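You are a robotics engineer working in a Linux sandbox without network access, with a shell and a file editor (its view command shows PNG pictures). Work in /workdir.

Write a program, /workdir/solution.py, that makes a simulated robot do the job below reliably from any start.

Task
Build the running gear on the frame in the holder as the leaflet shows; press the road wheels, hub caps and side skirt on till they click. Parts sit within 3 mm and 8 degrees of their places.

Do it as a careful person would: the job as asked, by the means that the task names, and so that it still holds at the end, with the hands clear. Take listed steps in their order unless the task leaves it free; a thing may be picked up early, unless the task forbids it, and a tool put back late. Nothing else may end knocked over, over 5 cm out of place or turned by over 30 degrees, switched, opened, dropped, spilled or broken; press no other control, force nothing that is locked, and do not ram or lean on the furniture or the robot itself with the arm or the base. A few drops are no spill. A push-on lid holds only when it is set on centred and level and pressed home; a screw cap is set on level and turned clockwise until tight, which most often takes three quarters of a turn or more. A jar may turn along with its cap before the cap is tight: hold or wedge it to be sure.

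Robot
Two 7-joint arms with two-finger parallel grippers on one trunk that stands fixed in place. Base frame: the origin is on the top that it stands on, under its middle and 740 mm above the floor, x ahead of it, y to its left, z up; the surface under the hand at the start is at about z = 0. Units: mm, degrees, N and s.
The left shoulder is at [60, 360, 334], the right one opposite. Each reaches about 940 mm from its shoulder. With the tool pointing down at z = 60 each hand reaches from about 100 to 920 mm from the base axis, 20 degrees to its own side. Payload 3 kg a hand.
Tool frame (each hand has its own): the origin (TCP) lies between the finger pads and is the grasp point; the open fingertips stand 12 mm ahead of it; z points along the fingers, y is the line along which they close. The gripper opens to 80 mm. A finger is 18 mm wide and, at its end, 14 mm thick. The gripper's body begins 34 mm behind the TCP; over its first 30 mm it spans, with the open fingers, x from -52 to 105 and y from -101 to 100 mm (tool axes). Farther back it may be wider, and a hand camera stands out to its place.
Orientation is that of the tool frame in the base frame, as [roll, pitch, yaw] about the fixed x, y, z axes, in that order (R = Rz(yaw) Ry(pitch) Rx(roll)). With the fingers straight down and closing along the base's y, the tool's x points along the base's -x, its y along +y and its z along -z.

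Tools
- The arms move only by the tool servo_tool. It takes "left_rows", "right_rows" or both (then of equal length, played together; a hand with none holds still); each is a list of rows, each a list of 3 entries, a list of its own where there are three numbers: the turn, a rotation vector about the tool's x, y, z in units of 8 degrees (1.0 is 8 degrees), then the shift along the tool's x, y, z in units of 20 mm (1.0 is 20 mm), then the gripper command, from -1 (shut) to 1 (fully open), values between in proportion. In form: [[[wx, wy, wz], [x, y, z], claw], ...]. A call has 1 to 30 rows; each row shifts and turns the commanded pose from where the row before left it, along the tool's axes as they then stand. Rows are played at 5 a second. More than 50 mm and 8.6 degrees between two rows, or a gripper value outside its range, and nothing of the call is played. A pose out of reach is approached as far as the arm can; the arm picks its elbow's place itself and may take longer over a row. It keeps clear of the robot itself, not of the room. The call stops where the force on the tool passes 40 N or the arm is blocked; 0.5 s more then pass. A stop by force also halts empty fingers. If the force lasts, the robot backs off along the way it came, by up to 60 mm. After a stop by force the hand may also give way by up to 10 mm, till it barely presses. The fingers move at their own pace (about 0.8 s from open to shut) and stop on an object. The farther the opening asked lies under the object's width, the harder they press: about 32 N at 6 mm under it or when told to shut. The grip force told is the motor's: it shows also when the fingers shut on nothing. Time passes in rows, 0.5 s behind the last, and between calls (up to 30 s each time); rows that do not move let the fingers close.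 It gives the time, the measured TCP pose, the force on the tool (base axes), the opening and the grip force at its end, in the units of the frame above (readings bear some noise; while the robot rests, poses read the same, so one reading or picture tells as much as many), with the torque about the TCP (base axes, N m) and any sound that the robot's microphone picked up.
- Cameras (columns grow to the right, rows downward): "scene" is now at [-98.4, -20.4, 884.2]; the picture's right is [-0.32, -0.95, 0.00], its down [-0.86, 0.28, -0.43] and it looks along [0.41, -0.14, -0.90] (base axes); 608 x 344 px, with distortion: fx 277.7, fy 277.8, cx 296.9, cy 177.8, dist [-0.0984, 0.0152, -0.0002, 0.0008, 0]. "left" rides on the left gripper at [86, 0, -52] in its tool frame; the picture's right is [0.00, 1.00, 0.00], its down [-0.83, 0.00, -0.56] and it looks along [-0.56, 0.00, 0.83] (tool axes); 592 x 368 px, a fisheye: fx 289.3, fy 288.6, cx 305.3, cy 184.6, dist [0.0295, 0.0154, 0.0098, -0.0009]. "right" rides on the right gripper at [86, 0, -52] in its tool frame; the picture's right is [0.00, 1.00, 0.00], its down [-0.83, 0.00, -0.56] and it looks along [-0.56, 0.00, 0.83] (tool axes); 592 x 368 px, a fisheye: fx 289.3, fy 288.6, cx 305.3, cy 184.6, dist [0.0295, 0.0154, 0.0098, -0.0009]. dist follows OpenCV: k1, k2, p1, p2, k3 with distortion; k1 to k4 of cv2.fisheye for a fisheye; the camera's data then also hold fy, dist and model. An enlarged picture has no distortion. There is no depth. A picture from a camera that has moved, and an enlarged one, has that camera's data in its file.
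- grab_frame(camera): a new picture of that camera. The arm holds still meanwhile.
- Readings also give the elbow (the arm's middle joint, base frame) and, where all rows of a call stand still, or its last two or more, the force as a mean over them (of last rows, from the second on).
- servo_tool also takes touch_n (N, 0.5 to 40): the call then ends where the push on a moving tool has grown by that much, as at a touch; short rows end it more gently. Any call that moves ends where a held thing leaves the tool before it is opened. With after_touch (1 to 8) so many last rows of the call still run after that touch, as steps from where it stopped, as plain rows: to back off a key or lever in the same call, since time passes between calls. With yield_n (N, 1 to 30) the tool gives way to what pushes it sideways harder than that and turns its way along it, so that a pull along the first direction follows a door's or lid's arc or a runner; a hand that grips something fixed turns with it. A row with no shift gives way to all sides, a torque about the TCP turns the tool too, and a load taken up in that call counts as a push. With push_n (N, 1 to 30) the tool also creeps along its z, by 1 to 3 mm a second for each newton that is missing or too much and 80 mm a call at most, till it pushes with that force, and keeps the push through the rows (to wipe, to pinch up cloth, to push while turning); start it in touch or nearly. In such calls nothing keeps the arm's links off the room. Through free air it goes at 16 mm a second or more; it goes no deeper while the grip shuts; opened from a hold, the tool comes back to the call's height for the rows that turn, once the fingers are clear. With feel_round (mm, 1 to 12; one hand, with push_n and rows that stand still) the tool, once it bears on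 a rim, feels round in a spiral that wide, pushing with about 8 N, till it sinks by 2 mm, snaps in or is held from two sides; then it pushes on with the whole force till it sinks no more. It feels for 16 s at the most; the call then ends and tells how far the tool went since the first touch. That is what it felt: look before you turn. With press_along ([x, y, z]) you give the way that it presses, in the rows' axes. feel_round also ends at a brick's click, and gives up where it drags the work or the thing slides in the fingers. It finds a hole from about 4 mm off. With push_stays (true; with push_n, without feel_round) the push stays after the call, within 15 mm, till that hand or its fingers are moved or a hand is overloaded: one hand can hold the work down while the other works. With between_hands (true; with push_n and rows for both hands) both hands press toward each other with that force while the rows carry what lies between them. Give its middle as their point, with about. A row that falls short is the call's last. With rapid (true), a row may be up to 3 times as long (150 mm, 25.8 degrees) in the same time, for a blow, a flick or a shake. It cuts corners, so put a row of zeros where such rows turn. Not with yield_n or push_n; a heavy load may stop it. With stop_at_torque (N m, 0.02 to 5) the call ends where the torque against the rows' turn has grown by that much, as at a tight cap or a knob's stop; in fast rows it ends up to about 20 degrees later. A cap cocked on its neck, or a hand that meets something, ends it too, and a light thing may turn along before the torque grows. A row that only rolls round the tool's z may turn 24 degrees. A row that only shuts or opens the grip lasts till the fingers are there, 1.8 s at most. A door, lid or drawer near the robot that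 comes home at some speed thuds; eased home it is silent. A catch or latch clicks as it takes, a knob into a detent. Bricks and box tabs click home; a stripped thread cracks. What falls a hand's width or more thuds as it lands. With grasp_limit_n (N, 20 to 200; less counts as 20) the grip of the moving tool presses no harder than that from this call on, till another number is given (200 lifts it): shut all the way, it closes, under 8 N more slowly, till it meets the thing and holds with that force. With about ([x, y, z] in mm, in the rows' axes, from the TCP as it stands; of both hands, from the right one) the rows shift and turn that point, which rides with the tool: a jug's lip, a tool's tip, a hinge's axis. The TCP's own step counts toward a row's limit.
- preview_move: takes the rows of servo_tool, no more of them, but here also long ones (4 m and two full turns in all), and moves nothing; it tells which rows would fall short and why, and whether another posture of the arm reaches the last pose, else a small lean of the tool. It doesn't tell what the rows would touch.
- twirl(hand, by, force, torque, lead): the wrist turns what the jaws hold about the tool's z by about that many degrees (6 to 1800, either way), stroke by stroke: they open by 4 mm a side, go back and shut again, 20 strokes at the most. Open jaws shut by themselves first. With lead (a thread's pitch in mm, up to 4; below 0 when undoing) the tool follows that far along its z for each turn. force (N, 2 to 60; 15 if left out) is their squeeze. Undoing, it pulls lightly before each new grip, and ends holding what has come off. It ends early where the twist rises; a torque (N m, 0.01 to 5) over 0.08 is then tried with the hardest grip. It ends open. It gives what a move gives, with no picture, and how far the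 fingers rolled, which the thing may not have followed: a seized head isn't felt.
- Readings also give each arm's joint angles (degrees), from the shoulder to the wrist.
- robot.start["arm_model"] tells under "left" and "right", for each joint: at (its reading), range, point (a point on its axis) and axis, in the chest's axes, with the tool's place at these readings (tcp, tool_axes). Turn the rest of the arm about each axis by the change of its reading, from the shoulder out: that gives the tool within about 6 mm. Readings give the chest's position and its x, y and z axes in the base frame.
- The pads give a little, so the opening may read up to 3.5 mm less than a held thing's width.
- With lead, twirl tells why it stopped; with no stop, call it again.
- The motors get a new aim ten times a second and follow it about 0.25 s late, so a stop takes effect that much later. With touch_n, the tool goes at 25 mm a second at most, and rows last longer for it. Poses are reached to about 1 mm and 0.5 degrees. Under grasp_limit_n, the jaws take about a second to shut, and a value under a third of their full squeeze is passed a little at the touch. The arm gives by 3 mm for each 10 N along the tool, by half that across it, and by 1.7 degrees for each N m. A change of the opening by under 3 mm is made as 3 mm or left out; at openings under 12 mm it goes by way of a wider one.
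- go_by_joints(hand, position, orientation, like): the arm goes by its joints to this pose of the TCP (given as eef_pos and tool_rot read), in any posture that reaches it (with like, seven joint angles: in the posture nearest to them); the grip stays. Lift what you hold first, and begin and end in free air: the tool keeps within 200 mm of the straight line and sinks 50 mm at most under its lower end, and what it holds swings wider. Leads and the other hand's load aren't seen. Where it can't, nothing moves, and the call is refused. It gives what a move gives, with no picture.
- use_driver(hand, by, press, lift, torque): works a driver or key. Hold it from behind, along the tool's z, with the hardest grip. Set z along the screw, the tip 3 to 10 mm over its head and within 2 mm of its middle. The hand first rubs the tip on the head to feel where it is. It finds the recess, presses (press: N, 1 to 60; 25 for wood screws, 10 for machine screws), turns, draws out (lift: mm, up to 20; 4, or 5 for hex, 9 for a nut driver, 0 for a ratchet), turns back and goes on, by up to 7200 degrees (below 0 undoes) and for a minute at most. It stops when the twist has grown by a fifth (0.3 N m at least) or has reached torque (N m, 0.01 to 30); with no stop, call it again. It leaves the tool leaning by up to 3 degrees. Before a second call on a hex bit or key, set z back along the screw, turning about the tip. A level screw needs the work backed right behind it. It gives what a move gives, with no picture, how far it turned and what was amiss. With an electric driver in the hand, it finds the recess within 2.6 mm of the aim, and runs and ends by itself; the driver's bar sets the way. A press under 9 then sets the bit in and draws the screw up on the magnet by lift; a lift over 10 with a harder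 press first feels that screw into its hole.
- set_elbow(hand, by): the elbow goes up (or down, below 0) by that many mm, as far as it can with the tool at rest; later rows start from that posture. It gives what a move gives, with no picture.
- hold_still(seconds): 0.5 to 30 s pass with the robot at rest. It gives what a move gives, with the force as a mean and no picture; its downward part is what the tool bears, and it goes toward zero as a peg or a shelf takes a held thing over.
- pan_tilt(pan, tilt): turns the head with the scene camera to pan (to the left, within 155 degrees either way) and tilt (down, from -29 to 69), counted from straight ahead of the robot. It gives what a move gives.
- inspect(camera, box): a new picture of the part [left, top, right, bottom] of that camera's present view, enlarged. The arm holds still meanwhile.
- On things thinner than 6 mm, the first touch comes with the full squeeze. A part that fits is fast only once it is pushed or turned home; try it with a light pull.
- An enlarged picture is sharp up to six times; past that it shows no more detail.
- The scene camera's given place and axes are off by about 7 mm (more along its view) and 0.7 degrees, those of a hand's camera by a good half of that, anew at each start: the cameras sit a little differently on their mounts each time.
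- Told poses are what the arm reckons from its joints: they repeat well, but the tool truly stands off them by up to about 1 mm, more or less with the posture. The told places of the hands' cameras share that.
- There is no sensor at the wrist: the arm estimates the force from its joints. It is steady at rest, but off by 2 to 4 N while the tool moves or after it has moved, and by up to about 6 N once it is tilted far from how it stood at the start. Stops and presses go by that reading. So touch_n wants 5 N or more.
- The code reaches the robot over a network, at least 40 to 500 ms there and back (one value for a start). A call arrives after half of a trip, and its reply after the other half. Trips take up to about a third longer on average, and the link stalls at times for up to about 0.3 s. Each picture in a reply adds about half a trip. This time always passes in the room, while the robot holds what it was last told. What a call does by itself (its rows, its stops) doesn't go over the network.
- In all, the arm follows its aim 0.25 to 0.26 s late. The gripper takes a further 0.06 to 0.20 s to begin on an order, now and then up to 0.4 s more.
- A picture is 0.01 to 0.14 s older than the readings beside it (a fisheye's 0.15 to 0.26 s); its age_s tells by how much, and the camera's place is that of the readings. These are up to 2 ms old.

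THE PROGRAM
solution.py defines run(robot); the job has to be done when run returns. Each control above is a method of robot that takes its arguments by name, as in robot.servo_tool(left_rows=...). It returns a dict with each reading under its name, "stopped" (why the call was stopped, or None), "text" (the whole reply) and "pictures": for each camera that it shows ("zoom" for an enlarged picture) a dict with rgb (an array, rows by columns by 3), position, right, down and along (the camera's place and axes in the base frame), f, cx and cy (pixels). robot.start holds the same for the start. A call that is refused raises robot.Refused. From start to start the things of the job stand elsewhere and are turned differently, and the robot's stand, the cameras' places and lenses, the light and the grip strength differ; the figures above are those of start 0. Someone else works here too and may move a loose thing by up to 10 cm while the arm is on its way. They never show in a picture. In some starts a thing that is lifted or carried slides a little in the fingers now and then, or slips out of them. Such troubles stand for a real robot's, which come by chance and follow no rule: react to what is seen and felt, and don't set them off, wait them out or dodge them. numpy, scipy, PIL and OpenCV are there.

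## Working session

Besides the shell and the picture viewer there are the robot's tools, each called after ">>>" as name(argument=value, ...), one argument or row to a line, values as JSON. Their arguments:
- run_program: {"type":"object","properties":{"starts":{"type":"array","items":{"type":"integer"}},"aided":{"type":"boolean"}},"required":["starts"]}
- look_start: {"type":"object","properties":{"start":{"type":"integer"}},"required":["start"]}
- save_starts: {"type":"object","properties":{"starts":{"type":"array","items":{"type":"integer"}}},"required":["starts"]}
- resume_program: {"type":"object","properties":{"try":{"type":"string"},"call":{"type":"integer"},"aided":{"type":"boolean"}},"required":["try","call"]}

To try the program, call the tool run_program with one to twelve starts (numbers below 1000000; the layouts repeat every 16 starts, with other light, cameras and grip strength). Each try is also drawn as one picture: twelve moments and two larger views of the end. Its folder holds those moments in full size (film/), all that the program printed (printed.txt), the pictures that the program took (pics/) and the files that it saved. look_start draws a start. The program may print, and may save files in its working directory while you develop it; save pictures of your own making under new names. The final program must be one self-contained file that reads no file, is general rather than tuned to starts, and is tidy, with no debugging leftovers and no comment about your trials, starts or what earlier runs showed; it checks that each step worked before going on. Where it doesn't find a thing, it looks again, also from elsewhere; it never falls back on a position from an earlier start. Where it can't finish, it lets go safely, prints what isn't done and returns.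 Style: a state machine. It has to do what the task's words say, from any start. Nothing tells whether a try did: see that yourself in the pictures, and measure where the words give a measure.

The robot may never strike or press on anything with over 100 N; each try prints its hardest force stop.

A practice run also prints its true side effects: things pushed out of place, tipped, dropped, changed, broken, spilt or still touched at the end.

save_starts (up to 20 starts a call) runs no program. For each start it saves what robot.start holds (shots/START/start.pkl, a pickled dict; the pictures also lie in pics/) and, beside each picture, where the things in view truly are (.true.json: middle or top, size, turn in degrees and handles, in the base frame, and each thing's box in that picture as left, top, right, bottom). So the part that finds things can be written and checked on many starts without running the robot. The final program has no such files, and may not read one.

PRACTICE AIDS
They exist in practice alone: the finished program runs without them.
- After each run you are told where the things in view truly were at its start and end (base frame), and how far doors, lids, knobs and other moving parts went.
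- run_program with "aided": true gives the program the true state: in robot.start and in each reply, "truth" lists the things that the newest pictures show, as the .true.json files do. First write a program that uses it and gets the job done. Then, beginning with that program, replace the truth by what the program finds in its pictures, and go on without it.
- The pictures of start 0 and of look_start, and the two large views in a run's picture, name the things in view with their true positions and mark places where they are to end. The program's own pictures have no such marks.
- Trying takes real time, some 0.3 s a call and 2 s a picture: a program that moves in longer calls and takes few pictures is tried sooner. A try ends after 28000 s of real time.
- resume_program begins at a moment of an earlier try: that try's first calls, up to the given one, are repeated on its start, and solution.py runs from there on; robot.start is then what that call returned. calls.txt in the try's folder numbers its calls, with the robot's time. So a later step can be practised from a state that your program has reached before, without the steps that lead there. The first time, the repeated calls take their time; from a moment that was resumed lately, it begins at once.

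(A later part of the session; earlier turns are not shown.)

```bash
cd /workdir; cat dev/src/e_table.py
```

```text
# ------------------------------------------------------------------ the table

@dataclass(eq=False)
class Seat:
    """A place on the frame.

    The part meets it with its underside at the height `entry`, and goes home with that many
    clicks under the force.
    """
    name: str
    kind: Kind
    place: np.ndarray
    entry: float
    force: float
    clicks: int
    is_filled: bool = False
    is_fast: bool = False


def seats_in_order():
    wheels = sorted(enumerate(WHEEL_PINS[::-1], 1), key=lambda item: (item[1][1] < 0, abs(item[1][1])))
    return [
        *(Seat(f'road wheel {number}', WHEEL, pose(*pin, 15), WHEEL_PIN_TOP, 25, 1)
          for number, pin in wheels),
        Seat('sprocket', SPROCKET, pose(*SPROCKET_PIN, 15), END_PIN_TOP, 8, 0),
        Seat('idler', IDLER, pose(*IDLER_PIN, 15), END_PIN_TOP, 8, 0),
        Seat('front hub cap', CAP, pose(*IDLER_PIN, 31.5), END_PIN_TOP, 16, 1),
        Seat('rear hub cap', CAP, pose(*SPROCKET_PIN, 31.5), END_PIN_TOP, 16, 1),
        Seat('track', TRACK, pose(-6, 0, 14), 42, 8, 0),
        Seat('side skirt', SKIRT, pose(20, 0, 33), POST_TOP, 25, 1),
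    ]


def shows_seated(view, frame, seat):
    kind, place = seat.kind.in_full(), composed(frame, seat.place)
    turns = None if kind.is_round else [0]
    at, support, _ = fit_thing(view, kind, place, (1.5, 1.5, 0.7, 1, 0, 0), 3, turns)
    return support > 0.55 * kind.least and apart(at, place) < 3


# Obstacles are rows (x, y, top): points with all that lies below them taken as solid.

def obstacle_of(part):
    return to_base(part.at, raised(np.vstack([part.kind.outline, np.zeros(4)]), part.top() - part.at[2]))


HOLDER = np.vstack([
    raised(rectangle(50.3, 178, 4), 8), raised(rectangle(12, 200, 5), 10),
    raised(rectangle(42.7, 170.6, 4), PLATE_TOP + 0.5),
    *(raised(circle(3, pin, 8), WHEEL_PIN_TOP) for pin in WHEEL_PINS),
    *(raised(circle(4, pin, 8), END_PIN_TOP) for pin in (IDLER_PIN, SPROCKET_PIN)),
    *(raised(circle(6, post, 16), POST_TOP) for post in POSTS),
])

TRAY_RIM = np.vstack([raised(grown(TRAY.outline, by), TRAY.height) for by in (0, -3)])

LEAFLET_FACE = np.array([(-30 + LEAFLET_LEAN * z, y, z) for y in np.linspace(-215, 215, 30)
                         for z in (*range(0, 90, 3), *range(90, LEAFLET_TOP + 10, 10))])

# The hands keep within these bounds beyond the holder and to its right, where the room has walls.
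WALLS = np.vstack([raised(segment(*ends, 15), z) for z in (40, 100, 170, 250, 400)
                   for ends in (((360, 700), (360, -650)), ((360, -650), (-300, -650)))])

HEAD_POLE = np.vstack([raised(rectangle(65, 35, 6), 40),
                       *(raised(rectangle(35, 35, 6), z) for z in (120, 250, 900))])


def robot_body(arms):
    bases = np.vstack([circle(100, arm.base) for arm in arms])
    return np.vstack([HEAD_POLE, *(raised(bases, z) for z in (60, 120, 250, 400))])


class Table:
    """What is known of the things on the table."""

    def __init__(self, frame, arms):
        self.frame, self.seats, self.robot_body = frame, seats_in_order(), robot_body(arms)
        self.leaflet, self.trays, self.loose = None, [], []

    def area(self):
        return 70, self.frame[0] + 320, self.frame[1] - 640, self.frame[1] + 600

    def floor(self, at):
        """The height of what a part lies on there."""
        def lies_on(kind, place):
            return (np.abs(to_local(place, at[:3])[:2]) < (kind.width / 2, kind.length / 2)).all()

        if lies_on(FRAME, self.frame):
            return PLATE_TOP
        return TRAY_FLOOR if any(lies_on(TRAY, tray) for tray in self.trays) else MAT_TOP

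    def is_at_frame(self, at):
        return (np.abs(to_local(self.frame, at[:3])[:2]) < (70, 200)).all()

    def wanted(self):
        return Counter(seat.kind for seat in self.seats if not seat.is_filled)

    def note(self, views, area, kinds):
        """Records the loose parts of these kinds that the views show, and returns them."""
        seen = [Part(kind, at) for kind in kinds
                for at in find(views, kind, area, self.floor, self.wanted()[kind] + 2)
                if self.may_lie(kind, at)]
        for part in seen:
            only_one = sum(seat.kind is part.kind for seat in self.seats) == 1
            self.loose = [other for other in self.loose if other in seen
                          or not (apart(other.at, part.at) < 12 or only_one and other.kind is part.kind)]
            if not (only_one and any(other.kind is part.kind for other in self.loose)):
                self.loose.append(part)
        return [part for part in seen if part in self.loose]

    def known(self):
        """All parts whose places are known, built in or loose."""
        return [Part(seat.kind, composed(self.frame, seat.place))
                for seat in self.seats if seat.is_filled] + self.loose

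    def may_lie(self, kind, at):
        """Rules out parts that are built in or closely examined, and those that the leaflet pictures."""
        if self.leaflet is not None:
            x, y, _ = to_local(self.leaflet, at[:3])
            if x > -30 and abs(y) < 270:
                return False
        return all(apart(at, part.at) > 14 for part in self.known()
                   if part.kind is kind and (part.is_examined or part not in self.loose))

    def obstacles(self, but=None):
        points = [self.robot_body, WALLS + self.frame[:3], to_base(self.frame, HOLDER)]
        points += [to_base(tray, TRAY_RIM) for tray in self.trays]
        points += [obstacle_of(part) for part in self.known() if part is not but]
        if self.leaflet is not None:
            points.append(to_base(self.leaflet, LEAFLET_FACE))
        return np.vstack(points)


# Shapes are rows (x0, x1, half width, bottom): boxes that are open toward the top.

def hand_shape(opening):
    return np.array([(-9, 9, opening / 2 + 14, -FINGERTIP), (-10.5, 10.5, opening / 2 + 26, 7),
                     (-35, 35, 93, 34), (-35, 35, 101, 44), (-105, 52, 25, 34)])


def clearance(shape, at, obstacles):
    """The room that the shape has at that pose, up to 30 mm; below 0 where it collides."""
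    reach = np.abs(shape[:, :3]).max() + 70 + 2 * abs(at[4])
    near = obstacles[(np.abs(obstacles[:, :2] - at[:2]) < reach).all(1)]
    if abs(at[4]) > 15:
        near = np.vstack([near[near[:, 2] > depth] - (0, 0, depth) for depth in (0, 12, 24)])
    x, y, z = to_local(at, near).T[..., None]
    x0, x1, half_width, bottom = shape.T
    room = np.maximum(np.maximum(x0 - x, x - x1), np.maximum(np.abs(y) - half_width, bottom - z))
    return room.min(initial=30.0)


def route(table, arm, start, goal, shape):
    """Stops from one raised pose to another: straight, or by way of a lane along the frame."""
    obstacles, z = table.obstacles(), max(min(start[2], 200), min(goal[2], 200))
    routes = [[goal]]
    for x in table.frame[0] + np.array([50, 20, -10, -35, -60]):
        leave, arrive = pose(x, start[1], z, *start[3:]), pose(x, goal[1], z, *goal[3:])
        turn = [pose(x, table.frame[1], z, *at[3:]) for at in (start, goal)]
        routes += [[leave, goal], [arrive, goal], [leave, arrive, goal], [leave, *turn, arrive, goal]]

    def legs(stops):
        return zip([start] + stops, stops)

    def room(stops):
        poses = [at for here, there in legs(stops) for at in np.linspace(
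            here, there, int(np.linalg.norm((there - here) * (1, 1, 1, 3, 0, 0)) / 15) + 2)]
        strain = max(map(arm.strain, poses)) - max(arm.strain(start), arm.strain(goal))
        return min(enough, *(clearance(shape, at, obstacles) for at in poses)) - strain / 8

    enough = min(12.0, clearance(shape, start, obstacles), clearance(shape, goal, obstacles))
    routes.sort(key=lambda stops: sum(apart(*leg) + 10 for leg in legs(stops)))
    return next((stops for stops in routes if room(stops) > enough - 0.5), None) or max(routes, key=room)


# ------------------------------------------------------------------ planning

@dataclass(frozen=True)
class Handling:
    """How a kind is held: the TCP's height over its underside and the gap that it leaves.

    A long part is held off its middle by one of the offsets, so that the camera sees an end.
    It is looked at in the fingers that far `aside` from its seat, where it stands out.
    """
    height: float
    gap: float
    offsets: tuple = (0,)
    aside: float = 0


HANDLING = {
    WHEEL: Handling(14.5, 30.8), IDLER: Handling(14.5, 27), SPROCKET: Handling(14.5, 26.8),
    CAP: Handling(14.5, 13.9), TRACK: Handling(14.5, 52.8, (56, 48, 40, 30), aside=-120),
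    SKIRT: Handling(13.5, 33, (15, 8, 25)),
}
LEAST_ROOM = 2.5

# How far the hand may pitch and roll with its fingertips on the table.
PITCHES, ROLL = np.array([-32, -20, -12, 0, 12, 20, 32, 48]), 25
TIPS_BACK = 113  # a part that is let go with more tilt than this falls on its top


class Purpose(Enum):
    SEAT = auto()
    STAGE = auto()
    DRAG = auto()
    HOOK = auto()


@dataclass(eq=False)
class Plan:
    """An arm takes a part at `grip`, a pose in the part's frame, and brings it to the goal.

    The hand may lean sideways by a few degrees while it takes the part, to gain room.
    A fallen part still has the plan's tilt at the goal.
    """
    purpose: Purpose
    arm: Arm
    part: Part
    grip: np.ndarray
    lean: float
    opening: float
    room: float
    goal: np.ndarray = None
    tilt: float = 0.0

    def hand(self, at):
        return self.arm.unwound(composed(at, self.grip))

    def start(self):
        return leaning(self.hand(self.part.at), self.lean)

    def ending_at(self, place):
        """The plan that lays the part on the place, as nearly upright as the hand can tip it."""
        kind, fallen = self.part.kind, rotation(pose(pitch=self.part.tilt))
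        yaw, limits = 0, (-ROLL, ROLL)
        if kind.is_round:
            yaw, limits = self.grip[3], PITCHES[[0, -1]] - self.grip[4]
        x, _, z = fallen[:, 2] @ rotation(pose(yaw=yaw))
        pitch = np.clip(-np.degrees(np.arctan2(x, z)), *limits)
        turn = composed(pose(yaw=yaw, pitch=pitch), pose(yaw=-yaw))
        tilt = np.degrees(np.arccos(np.clip(rotation(turn)[2] @ fallen[:, 2], -1, 1)))
        if tilt > TIPS_BACK:
            turn, tilt = pose(), abs(self.part.tilt)
        middle = composed(place, turn + pose(z=kind.rise(tilt)))
        return replace(self, goal=composed(middle, pose(z=-kind.height / 2)), tilt=tilt)

    def may_end(self, obstacles):
        hand = self.hand(self.goal)
        return self.arm.may_take(hand) and clearance(hand_shape(self.opening), hand, obstacles) > 6

    def cost(self):
        start, kind, arm = self.start(), self.part.kind, self.arm
        offset = HANDLING[kind].offsets[0] * (self.purpose is Purpose.SEAT)
        tightness = 4 * max(0, 6 - self.room) - self.room / 10 + 3 * (self.opening < kind.width + 12)
        odd_grip = (abs(self.lean) + abs(np.hypot(*self.grip[:2]) - offset) / 5
                    + (abs(self.grip[4]) + self.grip[2]) / 4)
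        way = (abs(start[3] - arm.easy_yaw) / 15 + 2 * arm.is_parked
               + (apart(start, arm.base) + apart(start, self.goal)) / 60)
        strain = (arm.strain(start) + arm.strain(self.hand(self.goal))) / 2
        work_left = 5 * (self.purpose is not Purpose.SEAT) + min(self.tilt, 140) / 2
        return tightness + odd_grip + way + strain + work_left


def leaning(hand, lean):
    return hand + pose(z=abs(lean) / 4, roll=lean)


def grasps(purpose, arms, part, offsets, obstacles, pitches=(0,)):
    """The ways to take the part that leave the hand some room."""
    kind, rise = part.kind, part.kind.rise(part.tilt)
    yaws, leans = (range(0, 360, 15), [0]) if kind.is_round else ((-90, 90), (0, 4, -4))
    lowest = HANDLING[kind].height - FINGERTIP + kind.height / 2 - rise
    spare = (max(5.5, rise - 9) if kind.is_round else max(0, 2 * rise - 8)) * part.is_examined
    heights, least_room = {lowest, lowest + spare}, 0 if part.is_examined else LEAST_ROOM
    for yaw, offset, lean, pitch, height in product(yaws, offsets, leans, pitches, heights):
        tips = pose(-offset, 0, height + abs(pitch) / 9, pitch=pitch)
        grip = composed(pose(yaw=yaw), composed(tips, pose(z=FINGERTIP)))
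        hand = leaning(composed(part.at, grip), lean)
        takers = [arm for arm in arms if arm.may_take(hand)]
        for opening in kind.width + np.array([16, 10, 6]) if takers else ():
            room = clearance(hand_shape(opening), hand, obstacles)
            if room > least_room:
                yield from (Plan(purpose, arm, part, grip, lean, opening, room) for arm in takers)
            if room > 6:
                break


def seating_plans(table, arms, part, seat, obstacles):
    """Plans that bring the part straight to its seat, with the hand at its easy yaw there."""
    place = composed(table.frame, seat.place)
    for plan in grasps(Purpose.SEAT, arms, part, HANDLING[part.kind].offsets, obstacles):
        plan.goal = pose(*place[:3], plan.arm.easy_yaw - plan.grip[3]) if part.kind.is_round else place
        if abs(plan.hand(plan.goal)[3] - plan.arm.easy_yaw) < 45:
            yield plan


def free_places(table, part, shifts, turns, obstacles):
    """Poses off the frame where the part would lie clear of other things, the nearest first."""
    kind = part.kind
    shape = np.array([(-kind.width / 2, kind.width / 2, kind.length / 2, -1)])
    changes = sorted(product(shifts, turns), key=lambda change: np.hypot(*change[0]) + abs(change[1]))
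    for (x, y), turn in changes:
        at = pose(part.at[0] + x, part.at[1] + y, 0, part.at[3] + turn)
        at[2] = table.floor(at)
        if not table.is_at_frame(at) and clearance(shape, at, obstacles) > 8:
            yield at


def lane_shifts(table, part):
    """Shifts that bring a part to the lane between the robot and the frame."""
    return [table.frame[:2] - part.at[:2] + shift
            for shift in product(range(-190, -100, 20), range(-60, 61, 30))]


def table_shifts(table, part):
    """Shifts that bring a part to places all round the frame."""
    return [table.frame[:2] - part.at[:2] + shift
            for shift in product(range(-250, 280, 25), range(-525, 526, 25))]


def bench(arm, places, pitches, obstacles):
    """The first of the places, with a yaw, where the arm may hold its hand upright and at these pitches."""
    def suits(hand):
        in_reach = not arm.strain(hand) and arm.may_take(hand)
        return in_reach and clearance(hand_shape(48), hand, obstacles) > 5

    tips = [composed(pose(z=4, pitch=by), pose(z=FINGERTIP)) for by in {0, *pitches}]
    choices = product(range(len(places)), (0, 45, -45, 90, -90, 135, -135, 180))
    for rank, turn in sorted(choices, key=lambda choice: choice[0] + abs(choice[1])):
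        at = pose(*places[rank][:3], arm.easy_yaw + turn)
        if all(suits(composed(at, tip)) for tip in tips):
            return at
    return None


def fetching_plans(table, arms, part, obstacles):
    """Plans that take a small part with a pitched hand, and stand it up within easy reach."""
    roomy = np.array([(-45, 45, 45, 14), (-25, 25, 25, 1)])
    places = [at for at in free_places(table, part, table_shifts(table, part), [0], obstacles)
              if clearance(roomy, at, obstacles) > 0]
    bench_for = cache(lambda arm, *pitches: bench(arm, places, pitches, obstacles))
    for plan in grasps(Purpose.STAGE, arms, part, [0], obstacles, PITCHES):
        trial = plan.ending_at(pose())
        needed = trial.hand(trial.goal)[4]
        pitch = min(PITCHES[PITCHES * np.sign(needed) > abs(needed) - 1], key=abs, default=0)
        at = bench_for(plan.arm, pitch, PITCHES[-1] if trial.tilt > TIPS_BACK else 0)
        if at is not None:
            yield plan.ending_at(at - pose(yaw=plan.grip[3]))


def looks_at(table, arm, kind, place):
    """Up to three poses from which the arm's camera sees the place from different sides."""
    def suits(look):
        in_reach = arm.strain(look) < 15 and arm.may_take(look)
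        return in_reach and clearance(hand_shape(80), look, obstacles) > 8

    obstacles, looks = table.obstacles(), []
    for turn in (0, 60, -60, 120, -120, 180):
        over = arm.unwound(pose(*place[:2], 100 if kind.is_round else 190, arm.easy_yaw + turn))
        looks += islice(filter(suits, (composed(over, pose(x)) for x in (0, -40, 40, -80, -120))), 1)
    return sorted(looks[:3], key=lambda look: look[3])


def staging_plans(table, arms, part, seat, obstacles):
    """Plans that lay a long part down again where it can be taken as its seat needs it."""
    offsets = np.linspace(-0.3, 0.3, 7) * part.kind.length
    plans = list(grasps(Purpose.STAGE, arms, part, offsets, obstacles))
    turns = wrapped(table.frame[3] - part.at[3] + np.array([0, 25, -25, 155, -155]))
    for at in free_places(table, part, lane_shifts(table, part), turns, obstacles) if plans else ():
        onward = seating_plans(table, arms, Part(part.kind, at), seat, obstacles)
        if any(plan.room > 12 and plan.arm.winding(plan.start())[0] < 190 for plan in onward):
            fitting = [plan for plan in (plan.ending_at(at) for plan in plans) if plan.may_end(obstacles)]
            if fitting:
                return fitting
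    return []


def dragging_plans(table, arms, part, obstacles):
    """Plans that slide a flat part by two fingertips on its top to where the hand has more room."""
    def room(at):
        plans = grasps(Purpose.SEAT, arms, Part(part.kind, at), HANDLING[part.kind].offsets[:1], obstacles)
        return min(9, max((plan.room for plan in plans), default=0)) - apart(at, part.at) / 100

    shifts = [(x, 0) for x in range(-70, 70, 2)]
    skew = wrapped(table.frame[3] - part.at[3], 180)
    goal = max(free_places(table, part, shifts, [skew], obstacles), key=room, default=part.at)
    if room(part.at) > 3.5 or room(goal) < LEAST_ROOM:
        return
    for arm, yaw, x in product(arms, (0, 180), (0, -8)):
        grip = composed(pose(yaw=yaw), pose(x, 0, part.kind.height + FINGERTIP + abs(part.tilt) / 6))
        hand = composed(part.at, grip)
        hand_room = clearance(hand_shape(80), hand, obstacles)
        if arm.may_take(hand) and hand_room > LEAST_ROOM:
            yield Plan(Purpose.DRAG, arm, part, grip, 0, 80.0, hand_room, goal)


def hooking_plans(table, arms, part, obstacles):
    """Plans that pull a track off the frame's near edge, by two fingertips in its loop."""
    x = to_local(table.frame, part.at[:3])[0]
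    places = free_places(table, part, [(to - x, 0) for to in (-125, -145)], [0], obstacles)
    for place, arm, yaw in product(islice(places, int(-70 < x < -30)), arms, (0, 180)):
        hand = pose(part.at[0] - 4, part.at[1], 10 + FINGERTIP, part.at[3] + yaw)
        grip, goal = composed(inverted(part.at), hand), pose(*place[:2], *part.at[2:])
        plan = Plan(Purpose.HOOK, arm, part, grip, 0, 80.0, 6, goal)
        if arm.may_take(hand) and plan.may_end(obstacles):
            yield plan


def plans_for(table, arms, seat, cost=Plan.cost):
    """Plans toward filling the seat, the best first."""
    def best(plans):
        ranked = sorted(plans, key=cost)
        by_other_arm = [plan for plan in ranked[3:] if plan.arm is not ranked[0].arm]
        return ranked[:3] + by_other_arm[:3] + ranked[3:99:8]

    parts = [(part, table.obstacles(but=part)) for part in table.loose if part.kind is seat.kind]
    direct = []
    for part, obstacles in parts:
        plans = [] if part.tilt else list(seating_plans(table, arms, part, seat, obstacles))
        if part.kind.is_round and all(plan.arm.strain(plan.start()) for plan in plans):
            plans += fetching_plans(table, arms, part, obstacles)
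        direct += plans
    yield from best(direct)
    for part, obstacles in parts:
        if part.kind.is_round:
            yield from best(fetching_plans(table, arms, part, obstacles))
            continue
        if part.kind is SKIRT and abs(part.tilt) < 40 and part.at[2] < PLATE_TOP + 5:
            yield from best(dragging_plans(table, arms, part, obstacles))
        hooks = hooking_plans(table, arms, part, obstacles) if part.kind is TRACK else []
        yield from best([*hooks, *staging_plans(table, arms, part, seat, obstacles)])
```

```bash
cd /workdir; cat dev/src/d_arm.py; cat dev/tumble.py; cat dev/dbg.py; cat dev/sm.sh
```

```text
# ------------------------------------------------------------------ the arms

TOOL_DOWN = np.diag([-1.0, 1.0, -1.0])
FINGERTIP = 12.0
GIVE = 0.33  # mm that the arm yields along the tool for each N
LIGHT_PUSH = 6  # a hard push is eased to this before it is taken off

# Where the wrist moves freely: its distance from its own base, and the least from the other's.
WRIST = (0, 0, 207)
EASY_REACH, BERTH = (300, 788), 178


class Arm:
    """One arm. In its hand's frame z is up, the fingers close along y, and the camera is at -x."""

    def __init__(self, robot, name):
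        self.robot, self.name = robot, name
        self.side = 1 if name == 'left' else -1
        shoulder = robot.start['arm_model'][name]['point'][0]
        self.base = np.add(robot.start['chest position'], shoulder)[:2]
        self.aim = pose()
        self.read(robot.start)
        self.aim, self.first_at, self.opening = self.at.copy(), self.at, min(self.gap, 80.0)
        self.mount, self.cast, self.frame = np.zeros(6), np.zeros(2), None
        self.easy_yaw, self.is_parked, self.clicks = -90 * self.side, False, 0
        self.rest_pose = pose(400, 380 * self.side, 450, self.easy_yaw)

    def winding(self, at):
        """How far the hand is turned inward from pointing away from the arm's base."""
        azimuth = np.degrees(np.arctan2(at[1] - self.base[1], at[0] - self.base[0]))
        return wrapped(self.side * (azimuth - at[3]) - 45) + 45, azimuth

    def unwound(self, at):
        """The same pose, with the yaw that the wrist gets to without passing its stop."""
        winding, azimuth = self.winding(at)
        return pose(*at[:3], azimuth - self.side * winding, *at[4:])

    def may_take(self, at):
        """The wrist may not lean far out to the arm's own side: the elbow would follow, to the wall."""
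        winding, azimuth = self.winding(at)
        outward = self.side * to_local(pose(*at[:3], azimuth), to_base(at, WRIST))[1]
        return self.strain(at) < 35 and -112 < winding < 204 and outward < 75

    def strain(self, at):
        """How far the hand's pose takes the wrist out of its easy reach."""
        wrist = to_base(at, WRIST)
        own, other = apart(wrist, self.base), apart(wrist, self.base * (1, -1))
        return max(0, EASY_REACH[0] - own, own - EASY_REACH[1], BERTH - other)

    def read(self, reply):
        tool = Rotation.from_euler('xyz', reply[self.name + '_tool_rot'], degrees=True)
        self.at = pose_of(reply[self.name + '_eef_pos'], tool.as_matrix() @ TOOL_DOWN, self.aim[3])
        self.gap, self.was_stopped = reply[self.name + '_finger_gap'], bool(reply.get('stopped'))
        self.is_twisted = abs(reply[self.name + '_joint angles'][2]) > 50

    def rows(self, stops, pace, swing):
        """Rows that lead from the present aim through the stops in straight lines."""
        rows, here = [], self.aim
        for stop in stops:
            way = stop - here
            count = max(1, np.linalg.norm(way[:3]) / pace, np.linalg.norm(way[3:]) / swing)
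            for step in np.linspace(here, stop, int(np.ceil(count)) + 1)[1:]:
                axes = rotation(here) @ TOOL_DOWN
                turn = Rotation.from_matrix(axes.T @ rotation(step) @ TOOL_DOWN)
                rows.append([(turn.as_rotvec(degrees=True) / 8).tolist(),
                             ((step - here)[:3] @ axes / 20).tolist(), self.opening / 40 - 1])
                here = step
        return rows

    def play(self, rows, **options):
        for first in range(0, len(rows), 30):
            reply = self.robot.servo_tool(**{self.name + '_rows': rows[first:first + 30]}, **options)
            self.clicks += 'snap' in str(reply.get('heard'))
            if reply['stopped']:
                break
        return reply

    def go(self, *stops, pace=45.0, swing=8.0, rest=1, **options):
        """Moves through the stops, and tells whether the hand got to the last."""
        moving = np.ptp([self.aim, *stops], axis=0) > 1e-6
        reply = self.play(self.rows([*stops] + [stops[-1]] * rest, pace, swing), **options)
        self.aim = stops[-1].copy()
        self.read(reply)
        astray = np.abs(self.at - self.aim) > (3, 3, 6, 1, 1, 1)
        if reply['stopped']:
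            astray |= moving
        self.aim[astray] = self.at[astray]
        return not (reply['stopped'] or astray.any())

    def swing_to(self, goal):
        """Goes to a pose in free air by the joints, into the posture with the elbow on top."""
        winding, azimuth = self.winding(goal)
        tool = Rotation.from_matrix(rotation(goal) @ TOOL_DOWN).as_euler('xyz', degrees=True)
        try:
            reply = self.robot.go_by_joints(
                hand=self.name, position=goal[:3].tolist(), orientation=tool.tolist(),
                like=[-self.side * azimuth, 0, 0, 140, 0, 45, -winding])
        except self.robot.Refused:
            return False
        self.aim = self.unwound(goal)
        self.read(reply)
        if reply['stopped']:
            self.aim = self.at.copy()
        return not reply['stopped']

    def rise_to(self, z, **options):
        return self.go(at_height(self.aim, z), **options)

    def touch_down(self, z, force=7.0, pace=3.0):
        """Goes down to z or until it touches something, and tells whether it did touch."""
        self.rise_to(z, pace=pace, rest=0, touch_n=force)
        return self.was_stopped

    def touches_twice(self, z, **options):
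        """As touch_down, but the joints' friction is not taken for a touch, as it doesn't come again."""
        return self.touch_down(z, **options) and (self.at[2] < z + 2.5 or self.touch_down(z, **options))

    def settle(self, goal, tolerance):
        """Steers the hand to where it reads the goal; its joints stick by about a millimetre."""
        for _ in range(5):
            miss = goal - self.at
            if (np.abs(miss) <= tolerance).all():
                break
            self.go(self.aim + miss * (np.abs(miss) > np.divide(tolerance, 2)))

    def press(self, force, *stops, rest=8, **options):
        """Pushes down with a force, through any stops, and then takes the push off again."""
        end = stops[-1] if stops else self.aim
        reply = self.play(self.rows([*stops] + [end] * rest, 4.0, 1.0), push_n=force, **options)
        self.aim = end.copy()
        if force > 3 * LIGHT_PUSH and not reply['stopped']:
            reply = self.play(self.rows([end] * 4, 1.0, 1.0), push_n=LIGHT_PUSH, **options)
        self.read(reply)
        if self.was_stopped:
            self.aim = self.at.copy()
        else:
            self.aim[2] = self.at[2] - GIVE * max(0.0, reply[self.name + '_force'][2])
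            self.rise_to(self.at[2], pace=3.0, rest=0)

    def grip(self, opening):
        self.opening = opening
        self.read(self.play(self.rows([self.aim], 1.0, 1.0)))

    def reaches(self, *stops):
        rows = self.rows(stops, 200.0, 45.0)
        return 'every row is in reach' in self.robot.preview_move(**{self.name + '_rows': rows})['text']

    def picture(self):
        return self.robot.grab_frame(camera=self.name)['pictures'][self.name]

    def view(self):
        return View(self.picture(), self.mount, self.cast)

    def close_view(self, point=(0, 0, 0), size=(180, 130)):
        """An enlarged view round a point in the hand's frame."""
        wide = View(self.robot.start['pictures'][self.name], self.mount)
        middle = wide.project(to_base(self.first_at, point))
        corner = np.clip(middle - np.divide(size, 2) + (0, 5), 0, wide.size - size).astype(int)
        picture = self.robot.inspect(camera=self.name, box=[*corner.tolist(), *(corner + size).tolist()])
        return View(picture['pictures']['zoom'], self.mount, self.cast)


# ---- development: made-up tumbles
import random as _rd
_carry = Job.carry
_done = set()
def _tumble(self):
    if not _done: _rd.seed(int(abs(self.robot.start['left_eef_pos'][0]) * 10) + SEED)
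    arm, kind = self.arm, self.seat.kind
    if self.plan.purpose is not Purpose.SEAT or self.seat.name in _done: return _carry(self)
    _done.add(self.seat.name)
    if _rd.random() > CHANCE(kind): return _carry(self)
    goal = self.plan.hand(self.plan.goal); u = _rd.choice([1, _rd.random(), _rd.random(), _rd.random()])
    at = pose(*(arm.aim[:2] * (1 - u) + goal[:2] * u + [_rd.uniform(-12, 12), _rd.uniform(-12, 12)]), 75 if kind.is_round else 83, goal[3])
    self.travel(arm, at, at[2], rest=0)
    if kind.is_round: arm.go(at + pose(z=8, pitch=_rd.choice([0, 25, 50, 50, 65]) * (u < 1 or 0.5), yaw=_rd.uniform(-30, 30)))
    else: arm.go(at + pose(yaw=_rd.uniform(-8, 8), roll=_rd.choice([0, 0, 12, -12])))
    arm.grip(75)
    arm.go(at_height(at, 120), rest=3); arm.grip(0)
    _l(f"      FAKE tumble {kind.name} from {at}")
    return State.RECOVER
Job.carry = _tumble
_ff = find_fallen; _EX = []; _JOB = []
_ex = Job.examine
def _examine(self):
    _JOB[:] = [self]; return _ex(self)
Job.examine = _examine
def find_fallen(views, kind, place, head):
    p = _ff(views, kind, place, head); job = _JOB[0]
    r = job.robot.grab_frame(camera=next(a.name for a in job.arms if not a.is_parked))
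    if 'truth' in r:
        T = r['truth']; T = T.get('things', T) if isinstance(T, dict) else T
        t = min((t for t in T if kind.name.split()[-1] in t['name']), key=lambda t: apart(t['centre'], place), default=None)
        if t: _l(f"      FAKE truth {np.array(t['centre']) - (0, 0, kind.height / 2)} yaw {t['yaw'] + 90} tilt {t['tilt']}")
        a = next(a for a in job.arms if not a.is_parked)
        _EX.append(dict(kind=kind.name, place=place, truth=t, views=[v.picture for v in views], mount=a.mount, cast=a.cast, frame=job.table.frame, head=head.origin))
        _pk.dump(_EX, open('exams.pkl', 'wb'))
    return p


# ---- development logging
import pickle as _pk
_LOG = open('log.txt', 'w')
def _l(*a): print(*a, file=_LOG, flush=True)
np.set_printoptions(suppress=True, precision=1, linewidth=250)
_NOW = [0.0]; _N = [0]
class _Rob:
    def __init__(s, r): s._r = r; s.start = r.start; s.Refused = r.Refused
    def __getattr__(s, n):
        f = getattr(s._r, n)
        def g(**k):
            r = f(**k); _N[0] += 1
            _NOW[0] = r.get('time', _NOW[0])
            if n == 'servo_tool':
                side = 'left' if 'left_rows' in k else 'right'
                opt = {a: b for a, b in k.items() if 'rows' not in a}
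                if r['stopped'] or r.get('heard') or opt:
                    _l(f"      #{_N[0]} {opt} pos {np.array(r[side+'_eef_pos'])} F {np.array(r[side+'_force'])} gap {r[side+'_finger_gap']} heard {r.get('heard')} stop {str(r['stopped'])[:110]}")
            if n == 'servo_tool' and abs(r[side + '_elbow'][1]) > 500: _l(f"      #{_N[0]} ELBOW {side} {r[side + '_elbow']} hand {r[side + '_eef_pos']}")
            if n == 'go_by_joints' and (r['stopped'] or r.get('heard')): _l(f"      #{_N[0]} joints {k['hand']} stop {str(r['stopped'])[:100]} heard {r.get('heard')}")
            if n == 'preview_move' and 'every row is in reach' not in r['text']: _l('      preview', r['text'][:200])
            return r
        return g
def _wrap(name):
    f = getattr(Job, name)
    def g(self):
        n0 = _N[0]; r = f(self); p = self.plan
        x = ''
        if name == 'choose' and p: x = f"{self.seat.name if self.seat else ''} {p.purpose.name} {p.arm.name} part {p.part.at[:4]} start {p.start()} open {p.opening:.0f} room {p.room:.1f} end {p.hand(p.goal)} tilt {p.part.tilt:.0f}>{p.tilt:.0f}"
        elif name == 'hunt': x = ' '.join(str(q[:4]) for q in self.suspects)
        elif name == 'examine': x = ' '.join(f'{q.kind.name} {q.at} tilt {q.tilt:.0f}' for q in self.table.loose if q.is_examined)
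        elif name in ('search', 'approach', 'recover', 'sweep'): x = ' '.join(f"{q.kind.name[:4]}{q.at[:3 if q.kind.is_round else 4]}" for q in (self.table.loose if name == 'search' else self.fresh))
        elif name == 'calibrate': x = f"{[(a.frame, a.mount) for a in self.arms]} leaflet {self.table.leaflet}"
        elif p: x = f"at {p.arm.at} gap {p.arm.gap} tw {int(p.arm.is_twisted)}" + (f" part-seat {(composed(p.arm.at, self.held) - self.seat_pose())[:3]}" if self.held is not None else '')
        _l(f"{_NOW[0]:6.1f} #{n0}-{_N[0]} {name} -> {r.name} {x}")
        return r
    setattr(Job, name, g)
for _s in State:
    if hasattr(Job, _s.name.lower()): _wrap(_s.name.lower())
_fit = fit_thing
def fit_thing(view, kind, guess, spread, span, *a):
    r = _fit(view, kind, guess, spread, span, *a)
    if a: _l(f"      fit {kind.name} guess {guess} -> {np.round(r[0], 2).tolist()} sup {r[1]:.2f} inview {r[2]:.2f}")
    return r
def run(robot):
    job = Job(_Rob(robot))
    try: job.run()
    finally: _pk.dump({a.name: (a.frame, a.mount, a.cast) for a in job.arms} | {'scene': (job.table.frame, job.head_mount, job.head_cast)}, open('cal.pkl', 'wb'))
#!/bin/sh
# sm.sh NNN: one line per try, with the unusual transitions
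for r in /workdir/runs/$1_*; do
 echo "$(basename $r) t=$(tail -1 $r/log.txt | cut -c1-7) $(tail -1 $r/printed.txt | cut -c1-80) | $(grep -E -- '-> (RECOVER|SET_DOWN|TAMP|SWEEP|DRAG|SURVEY)|choose -> SEARCH|insert -> CARRY' $r/log.txt | awk '{printf "%d:%s>%s ", $1,$3,$5}' | cut -c1-400) feel=$(grep -c feel_round $r/log.txt) tw=$(grep -c 'tw 1' $r/log.txt) lim=$(grep -c 'passed its limit' $r/log.txt) prev=$(grep -c preview $r/log.txt)"
done
```

```bash
cd /workdir; cat dev/src/c_parts.py; cat dev/sub.py; cat dev/lg.sh; cat dev/fl.sh
```

```text
# ------------------------------------------------------------------ the kit

WHEEL_PINS = [(-11, y) for y in (-100, -60, -20, 20, 60, 100)]
IDLER_PIN, SPROCKET_PIN = (1, 139), (1, -139)
POSTS = [(29, 85), (29, -85)]
SKIRT_HOLES = [(9, 85), (9, -85)]
MAT_TOP, TRAY_FLOOR, PLATE_TOP = 2.0, 6.0, 13.0
WHEEL_PIN_TOP, END_PIN_TOP, POST_TOP = 26.2, 37.2, 42.0


@dataclass(eq=False)
class Kind:
    """The shape and looks of a thing.

    Its stencil names a channel and the distances from the outline at which that channel is
    high and at which it is low. Its turns are the yaws, and its slides the lengthwise shifts,
    that the stencil can't tell apart. It counts as seen where the share `least` of its edges
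    in view is found. Its rough edges are of use only once its pose is nearly known.
    """
    name: str
    outline: np.ndarray
    height: float
    stencil: tuple
    edges: list
    turns: tuple = (0,)
    slides: tuple = (0,)
    least: float = 0.72
    rough_edges: tuple = ()

    def __post_init__(self):
        self.width, self.length = np.ptp(self.outline[:, :2], axis=0)
        self.is_round = self.length < 1.1 * self.width

    def in_full(self):
        return replace(self, edges=[*self.edges, *self.rough_edges])

    def rise(self, tilt):
        """How far the thing stands above and below its middle when it is tilted."""
        return np.abs([np.sin(np.radians(tilt)), np.cos(np.radians(tilt))]) @ (self.width, self.height) / 2


@dataclass(eq=False)
class Part:
    """A loose part. One that has fallen is turned from its pose by the tilt, about y at its middle."""
    kind: Kind
    at: np.ndarray
    tilt: float = 0.0
    is_examined: bool = False

    def top(self):
        return self.at[2] + self.kind.height / 2 + self.kind.rise(self.tilt)


def flat(channel, contour, z):
    return Edge(channel, contour, ((0, z),))


def faces(channel, contour, *heights, slack=0.25):
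    """A contour on a part's top, on its underside, or on both."""
    return [Edge(channel, contour, ((0, z),), facing=1 if z else -1, slack=slack) for z in heights]


def swing_arm(pin):
    """The light arm that is moulded on the frame beside a road wheel's pin."""
    corners = [(8.5, -2.45, 0), (18.9, -2.45, 0), (18.9, 2.45, 0), (8.5, 2.45, 0)]
    corners = to_base(pose(*pin, yaw=40.3), corners)[:, :2]
    return np.vstack([segment(corners[i], corners[i + 1], 2) for i in range(3)])


def tooth(yaw):
    corners = [(12.1, -1.7, 0), (13.8, -1.4, 0), (13.8, 1.4, 0), (12.1, 1.7, 0)]
    corners = to_base(pose(yaw=yaw), corners)[:, :2]
    return np.vstack([segment(corners[i], corners[i + 1], 2) for i in range(3)])


def track_loop(thickness, spacing):
    """The track's inner face, or the loop that lies that thickness outside it."""
    pulleys = [(7, -139, 15), (7, 139, 15), (-5, 100, 17), (-5, -100, 17)]
    return belt([(x, y, radius + thickness) for x, y, radius in pulleys], spacing)


PLATE = rectangle(36.9, 164.8, 8)
FRAME = Kind('frame', PLATE, PLATE_TOP, ('tan', (-25, -15, -6), (5, 10, 18)), [
    flat('light', PLATE, PLATE_TOP),
    flat('light', np.vstack([swing_arm(pin) for pin in WHEEL_PINS]), 13.6),
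    flat('light', np.vstack([circle(1.8, pin, 6) for pin in WHEEL_PINS]), WHEEL_PIN_TOP),
], turns=(0, 180))

WHEEL = Kind('road wheel', circle(16), 16, ('light', (-12, -9, -6), (-1.5,)), [
    flat('light', circle(13.0), 16),
])

IDLER_SIDE = ((-1.2, 16), (0, 14.8), (0, 0.4), (-0.4, 0))
IDLER = Kind('idler', circle(14), 16, ('olive', (-8, -5, -2), (10, 14)), [
    Edge('dark', circle(14), IDLER_SIDE),
    flat('light', hollow(circle(3.25, count=24)), 16),
], rough_edges=(Edge('olive', circle(14), IDLER_SIDE),))

SPROCKET = Kind('sprocket', circle(14), 16, ('steel', (-7, -4), (10, 14)), [
    flat('light', hollow(circle(4.9, count=36)), 16),
    flat('light', np.vstack([tooth(yaw) for yaw in range(0, 360, 30)]), 15.6),
], turns=(-10, -5, 0, 5, 10, 15))

CAP_SIDE = ((-7, 11), (-3.5, 10.6), (0, 9.15), (0, 0))
CAP = Kind('hub cap', circle(7.5), 11, ('red', (-5, -2), (9,)), [Edge('red', circle(7.5), CAP_SIDE)])

TRACK = Kind('track', track_loop(4.5, 6), 18, ('dark', (-2.5,), (-20, 14)), [
    Edge('dark', hollow(track_loop(0, 4)), ((0, 18), (0, 0))),
    Edge('light', hollow(track_loop(0, 6)), ((0, 18),), is_crease=True),
], turns=(0, 180), slides=(0, -16, 16), least=0.6,
    rough_edges=(Edge('dark', track_loop(4.3, 3), ((0, 17), (0, 1))),))

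SKIRT = Kind('side skirt', rectangle(17, 118, 5), 9, ('tan', (-3, -8), (7, 12)), [
    flat('light', rectangle(17, 118, 5), 9),
    flat('light', np.vstack([hollow(circle(3.75, hole, 20)) for hole in SKIRT_HOLES]), 9),
], turns=(0, 180))

TRAY = Kind('tray', rectangle(85, 135, 4), 11, ('blue', (-3, -9), (3, 9)), [
    Edge('blue', rectangle(85, 135, 10), ((0, 11), (0, 4))),
], least=0.45)

# The leaflet is known by the foot of its face, which leans back.
LEAFLET_LEAN, LEAFLET_TOP = 0.53, 265
LEAFLET = Kind('leaflet', rectangle(30, 210, 10), 0, ('steel', (-2, -6, -12), (4, 8, 14)), [
    flat('steel', segment((-26, 200), (-26, -200), 8), 0),
])

# How the parts look when they may lie any way up. The last edges tell their two faces apart.
FALLEN = {
    WHEEL: replace(WHEEL, stencil=('dark', (-14, -10, -6), (8, 12)), edges=[
        Silhouette('dark', circle(16), ((-0.8, 16), (0, 15), (0, 1), (-0.8, 0)), slack=0.3),
        *faces('light', circle(13, count=32), 16, 0), *faces('any', circle(3.2, count=16), 0)]),
    IDLER: replace(IDLER, edges=[
        Silhouette('any', circle(14), IDLER_SIDE, slack=0.3),
        *faces('any', circle(3.25, count=16), 16, 0), *faces('any', circle(10.7, count=16), 16)]),
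    SPROCKET: replace(SPROCKET, edges=[
        Silhouette('any', circle(13.3), ((0, 16), (0, 0)), slack=0.45),
        *faces('any', circle(4.9, count=32), 16, 0),
        *faces('light', hollow(circle(5.55, count=40)), 0, slack=0.08)]),
    CAP: replace(CAP, edges=[
        Silhouette('red', circle(7.5), CAP_SIDE, slack=0.3), *faces('any', circle(2.8, count=16), 0)]),
    TRACK: replace(TRACK, edges=[replace(edge, slack=0.4) for edge in TRACK.in_full().edges]),
    SKIRT: replace(SKIRT, stencil=('tan', (-6, -12), (7, 12)), least=0.86, edges=[
        Silhouette('any', SKIRT.outline, ((0, 9), (0, 0)), slack=0.3),
        *faces('light', SKIRT.edges[1].contour, 9, 0)]),
}


# ------------------------------------------------------------------ finding things

def likely_places(view, kind, area, floor, count):
    """The best few poses of the kind's stencil within the area, taken to lie on that floor."""
    step = 1.5 if kind.is_round else 3.0
    channel, highs, lows = kind.stencil
    image, shown, places = view.plan(channel, area, floor + kind.height, step)
    if not shown.any():
        return []
    image = cv2.GaussianBlur(np.where(shown, image, np.median(image[shown])), (0, 0), 0.7)
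    half = int((np.hypot(kind.width, kind.length) / 2 + 1.5 * max(lows)) / step) + 2
    yaws = [0] if kind.is_round else range(-90, 270 if kind is TRACK else 90, 3)
    scores = []
    for yaw in yaws:
        kernel = np.zeros((2 * half + 1, 2 * half + 1), np.float32)
        for distances, sign in ((highs, 1), (lows, -1)):
            points = np.vstack([raised(grown(kind.outline, by), 0) for by in distances])
            cells = np.rint(to_base(pose(yaw=yaw), points)[:, :2] / step).astype(int) + half
            np.add.at(kernel, tuple(cells.T), sign / len(cells))
        scores.append(cv2.filter2D(image, -1, kernel, borderType=cv2.BORDER_REPLICATE))
    score, turn, found = np.max(scores, 0), np.argmax(scores, 0), []
    while len(found) < count and score.max() > 0.15:
        cell = np.unravel_index(score.argmax(), score.shape)
        found.append(pose(*places[cell], floor, yaws[turn[cell]]))
        score[np.linalg.norm(places - places[cell], axis=-1) < 0.8 * kind.width] = 0
    return found


def lowered(view, kind, at, floor):
    """The pose on that floor at which the thing's top shows where it does at `at`."""
    x, y, _ = along_ray(view, at[:3] + (0, 0, kind.height), floor + kind.height)
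    return pose(x, y, floor, *at[3:])


def fit_thing(view, kind, guess, spread, span, turns=None, arrange=lambda values: values):
    """The best of the fits that begin at the guess, turned each way that it may lie."""
    reaches = (2, 1, 0.5, 0.3) if kind.is_round else (5, 3, 1.5, 0.8, 0.5)
    spread = np.multiply(spread, [1, 1, 1, len(kind.turns) > 1 or not kind.is_round, 1, 1])
    fits = [adjust([view], kind.edges, guess + pose(yaw=turn), spread, span, reaches, arrange)
            for turn in turns or kind.turns]
    return max(fits, key=lambda fit: fit[1])


def find(views, kind, area, floor_at, count):
    """Poses of the things of a kind that lie in the area, the best seen first."""
    found, span = [], 5 if kind.is_round else 12
    spread = 20, 20, 0.2 if kind.is_round else 0, 6, 0, 0
    for view in views:
        for place in likely_places(view, kind, area, MAT_TOP, count):
            guess = lowered(view, kind, place, floor_at(place))
            fits = [fit_thing(view, kind, composed(guess, pose(y=slide)), spread, span)
                    for slide in kind.slides]
            at, support, in_view = max(fits, key=lambda fit: fit[1])
            if support > kind.least and in_view > 0.4:
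                found.append((support + 0.2 * in_view, at))
    kept = []
    for _, at in sorted(found, key=lambda fit: -fit[0]):
        if all(apart(at, other) > 0.7 * kind.length for other in kept):
            kept.append(at)
    return kept


def find_fallen(views, kind, place, head):
    """The part that views from several sides show where the head saw a change, or None.

    It may lie any way up, and on top of other things. A long part's faces aren't told apart.
    """
    def arrange(values):
        middle = pose(z=kind.height / 2)
        return composed(composed(values * (1, 1, 1, 1, 0, 1), middle + pose(pitch=values[4])), -middle)

    def fit(guess, span):
        spread = 20, 20, 15, 30, 30, 0 if kind.is_round else 10
        return adjust(views, FALLEN[kind].edges, guess, spread, span, (6, 4, 3, 2, 1, 0.6), arrange)

    def worth(fit):
        (_, _, z, _, tilt, roll), support, in_view = fit
        lowest = z + kind.height / 2 - kind.rise(tilt) - kind.length / 2 * abs(np.sin(np.radians(roll)))
        return (support - 0.4) * in_view - max(0, place[2] - 3 - lowest) / 200

    turns = (0, 45, 90, 135) if kind.is_round else (0, 180)
    tilts = range(-170, 180, 45) if kind.is_round else [0] if kind is TRACK else range(-80, 81, 40)
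    heights, spans = ([5], [25]) if kind.is_round else ([0, 12, 24, 36], [25, 8])
    found = max((fit(lowered(head, kind, place, place[2] + z) + pose(yaw=turn, pitch=tilt), span)
                 for turn, tilt, z, span in product(turns, tilts, heights, spans)), key=worth)
    nudges = [sign * nudge for nudge in np.diag([4, 8, 6, 2, 12, 4]) for sign in (1, -1)]
    for nudge in [] if kind.is_round else 2 * nudges:
        found = max(found, fit(found[0] + nudge, 0), key=worth)
    if kind.is_round:
        found = max(found, fit(found[0] + pose(pitch=180), 0), key=worth)
    values, support, in_view = found
    if support < FALLEN[kind].least - 0.1 or in_view < 0.25:
        return None
    at, tilt = values * (1, 1, 1, 1, 0, 1), wrapped(values[4])
    if abs(tilt) > 90 and not kind.is_round:
        at, tilt = at * (1, 1, 1, 1, 0, -1) + pose(yaw=180), -wrapped(tilt + 180)
    if abs(wrapped(tilt, 180)) < 8:
        at[3], tilt = 0 if kind.is_round else at[3], 180.0 * (abs(tilt) > 90)
    return Part(kind, at, tilt, is_examined=True)


def shows_print(view, at):
    """Tells whether a skirt at that pose shows its camouflage; its underside is plain."""
    pixels = view.project(to_base(at, list(product(range(-11, 3), range(-70, 70), [SKIRT.height]))))
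    redness = view.sample(view.shade(), pixels[None, view.shows(pixels)])[0, :, 0]
    return np.ptp(np.percentile(redness, (3, 97))) > 0.12


def colour_cast(view, frame):
    """The camera's colour cast, as the frame's plate shows it."""
    pixels = view.project(to_base(frame, raised(grown(PLATE, -12), PLATE_TOP)))
    shades = view.sample(view.shade(), pixels[None, view.shows(pixels)])[0]
    return view.cast + np.median(shades, 0) - PLATE_SHADE


def calibrate(pictures, frame, frame_spread, mount_spread, spans):
    """Fits the frame's pose and the camera's mount error to pictures of the bare frame.

    The pins repeat, so that a fit may lock on one pitch away; it then needs an unlikely mount.
    """
    views, spread = [View(picture) for picture in pictures], np.r_[frame_spread, mount_spread]

    def arrange(values):
        for view in views:
            view.remount(values[6:])
        return values[:6]

    def fit(x, y, depth, span):
        start = np.r_[frame + pose(x, y), pose(z=depth)]
        values, support, _ = adjust(
            views, FRAME.edges, start, spread, span, (5, 4, 3, 2, 1, 0.5, 0.5), arrange)
        return values, support - np.square(values[6:] / mount_spread).sum() / 100

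    shifts = {share * frame_spread[0] for share in (0, -0.8, 0.8)}
    values, worth = max(starmap(fit, product(shifts, shifts, (0, -6, 6), spans)), key=lambda fit: fit[1])
    arrange(values)
    cast = np.mean([colour_cast(view, values[:6]) for view in views], 0)
    return values[:6], values[6:], cast, worth
def sub(p,*pairs):
    p='/workdir/dev/src/'+p; s=open(p).read()
    for a,b in pairs:
        assert a in s,(p,a)
        s=s.replace(a,b)
    open(p,'w').write(s)
def between(p,a,b,new):
    p='/workdir/dev/src/'+p; s=open(p).read(); i=s.index(a); j=s.index(b,i)
    open(p,'w').write(s[:i]+new+s[j:])
#!/bin/sh
# lg.sh RUN FROM_TIME [N]: the log from that time on, without the routine lines
awk -v t=$2 '$1+0>=t && $2 ~ /^#/ {p=1} p' /workdir/runs/$1/log.txt | grep -v "touch_n': 7.0.*stop None" | awk '/^ *fit /{n++; if(n>1) next} !/^ *fit /{n=0} 1' | sed 's/  */ /g; s/the force on the tool//; s/the commanded pose.*//; s/stopped in //' | cut -c1-210 | head -${3:-60}
#!/bin/sh
# fl.sh RUN: the lines about fallen parts
grep -E "FAKE|hunt ->|examine ->|STAGE|-> (RECOVER|SET_DOWN|SWEEP|SEARCH|TAMP|WITHDRAW|HUNT)|preview|left the tool" /workdir/runs/$1/log.txt | grep -v "recover -> HUNT\|carry -> SET_DOWN\|calibrate" | sed 's/  */ /g; s/\[ /[/g; s/\. / /g; s/\.\]/]/g; s/\.[0-9] / /g; s/ part-seat.*//' | cut -c1-${2:-200}
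```

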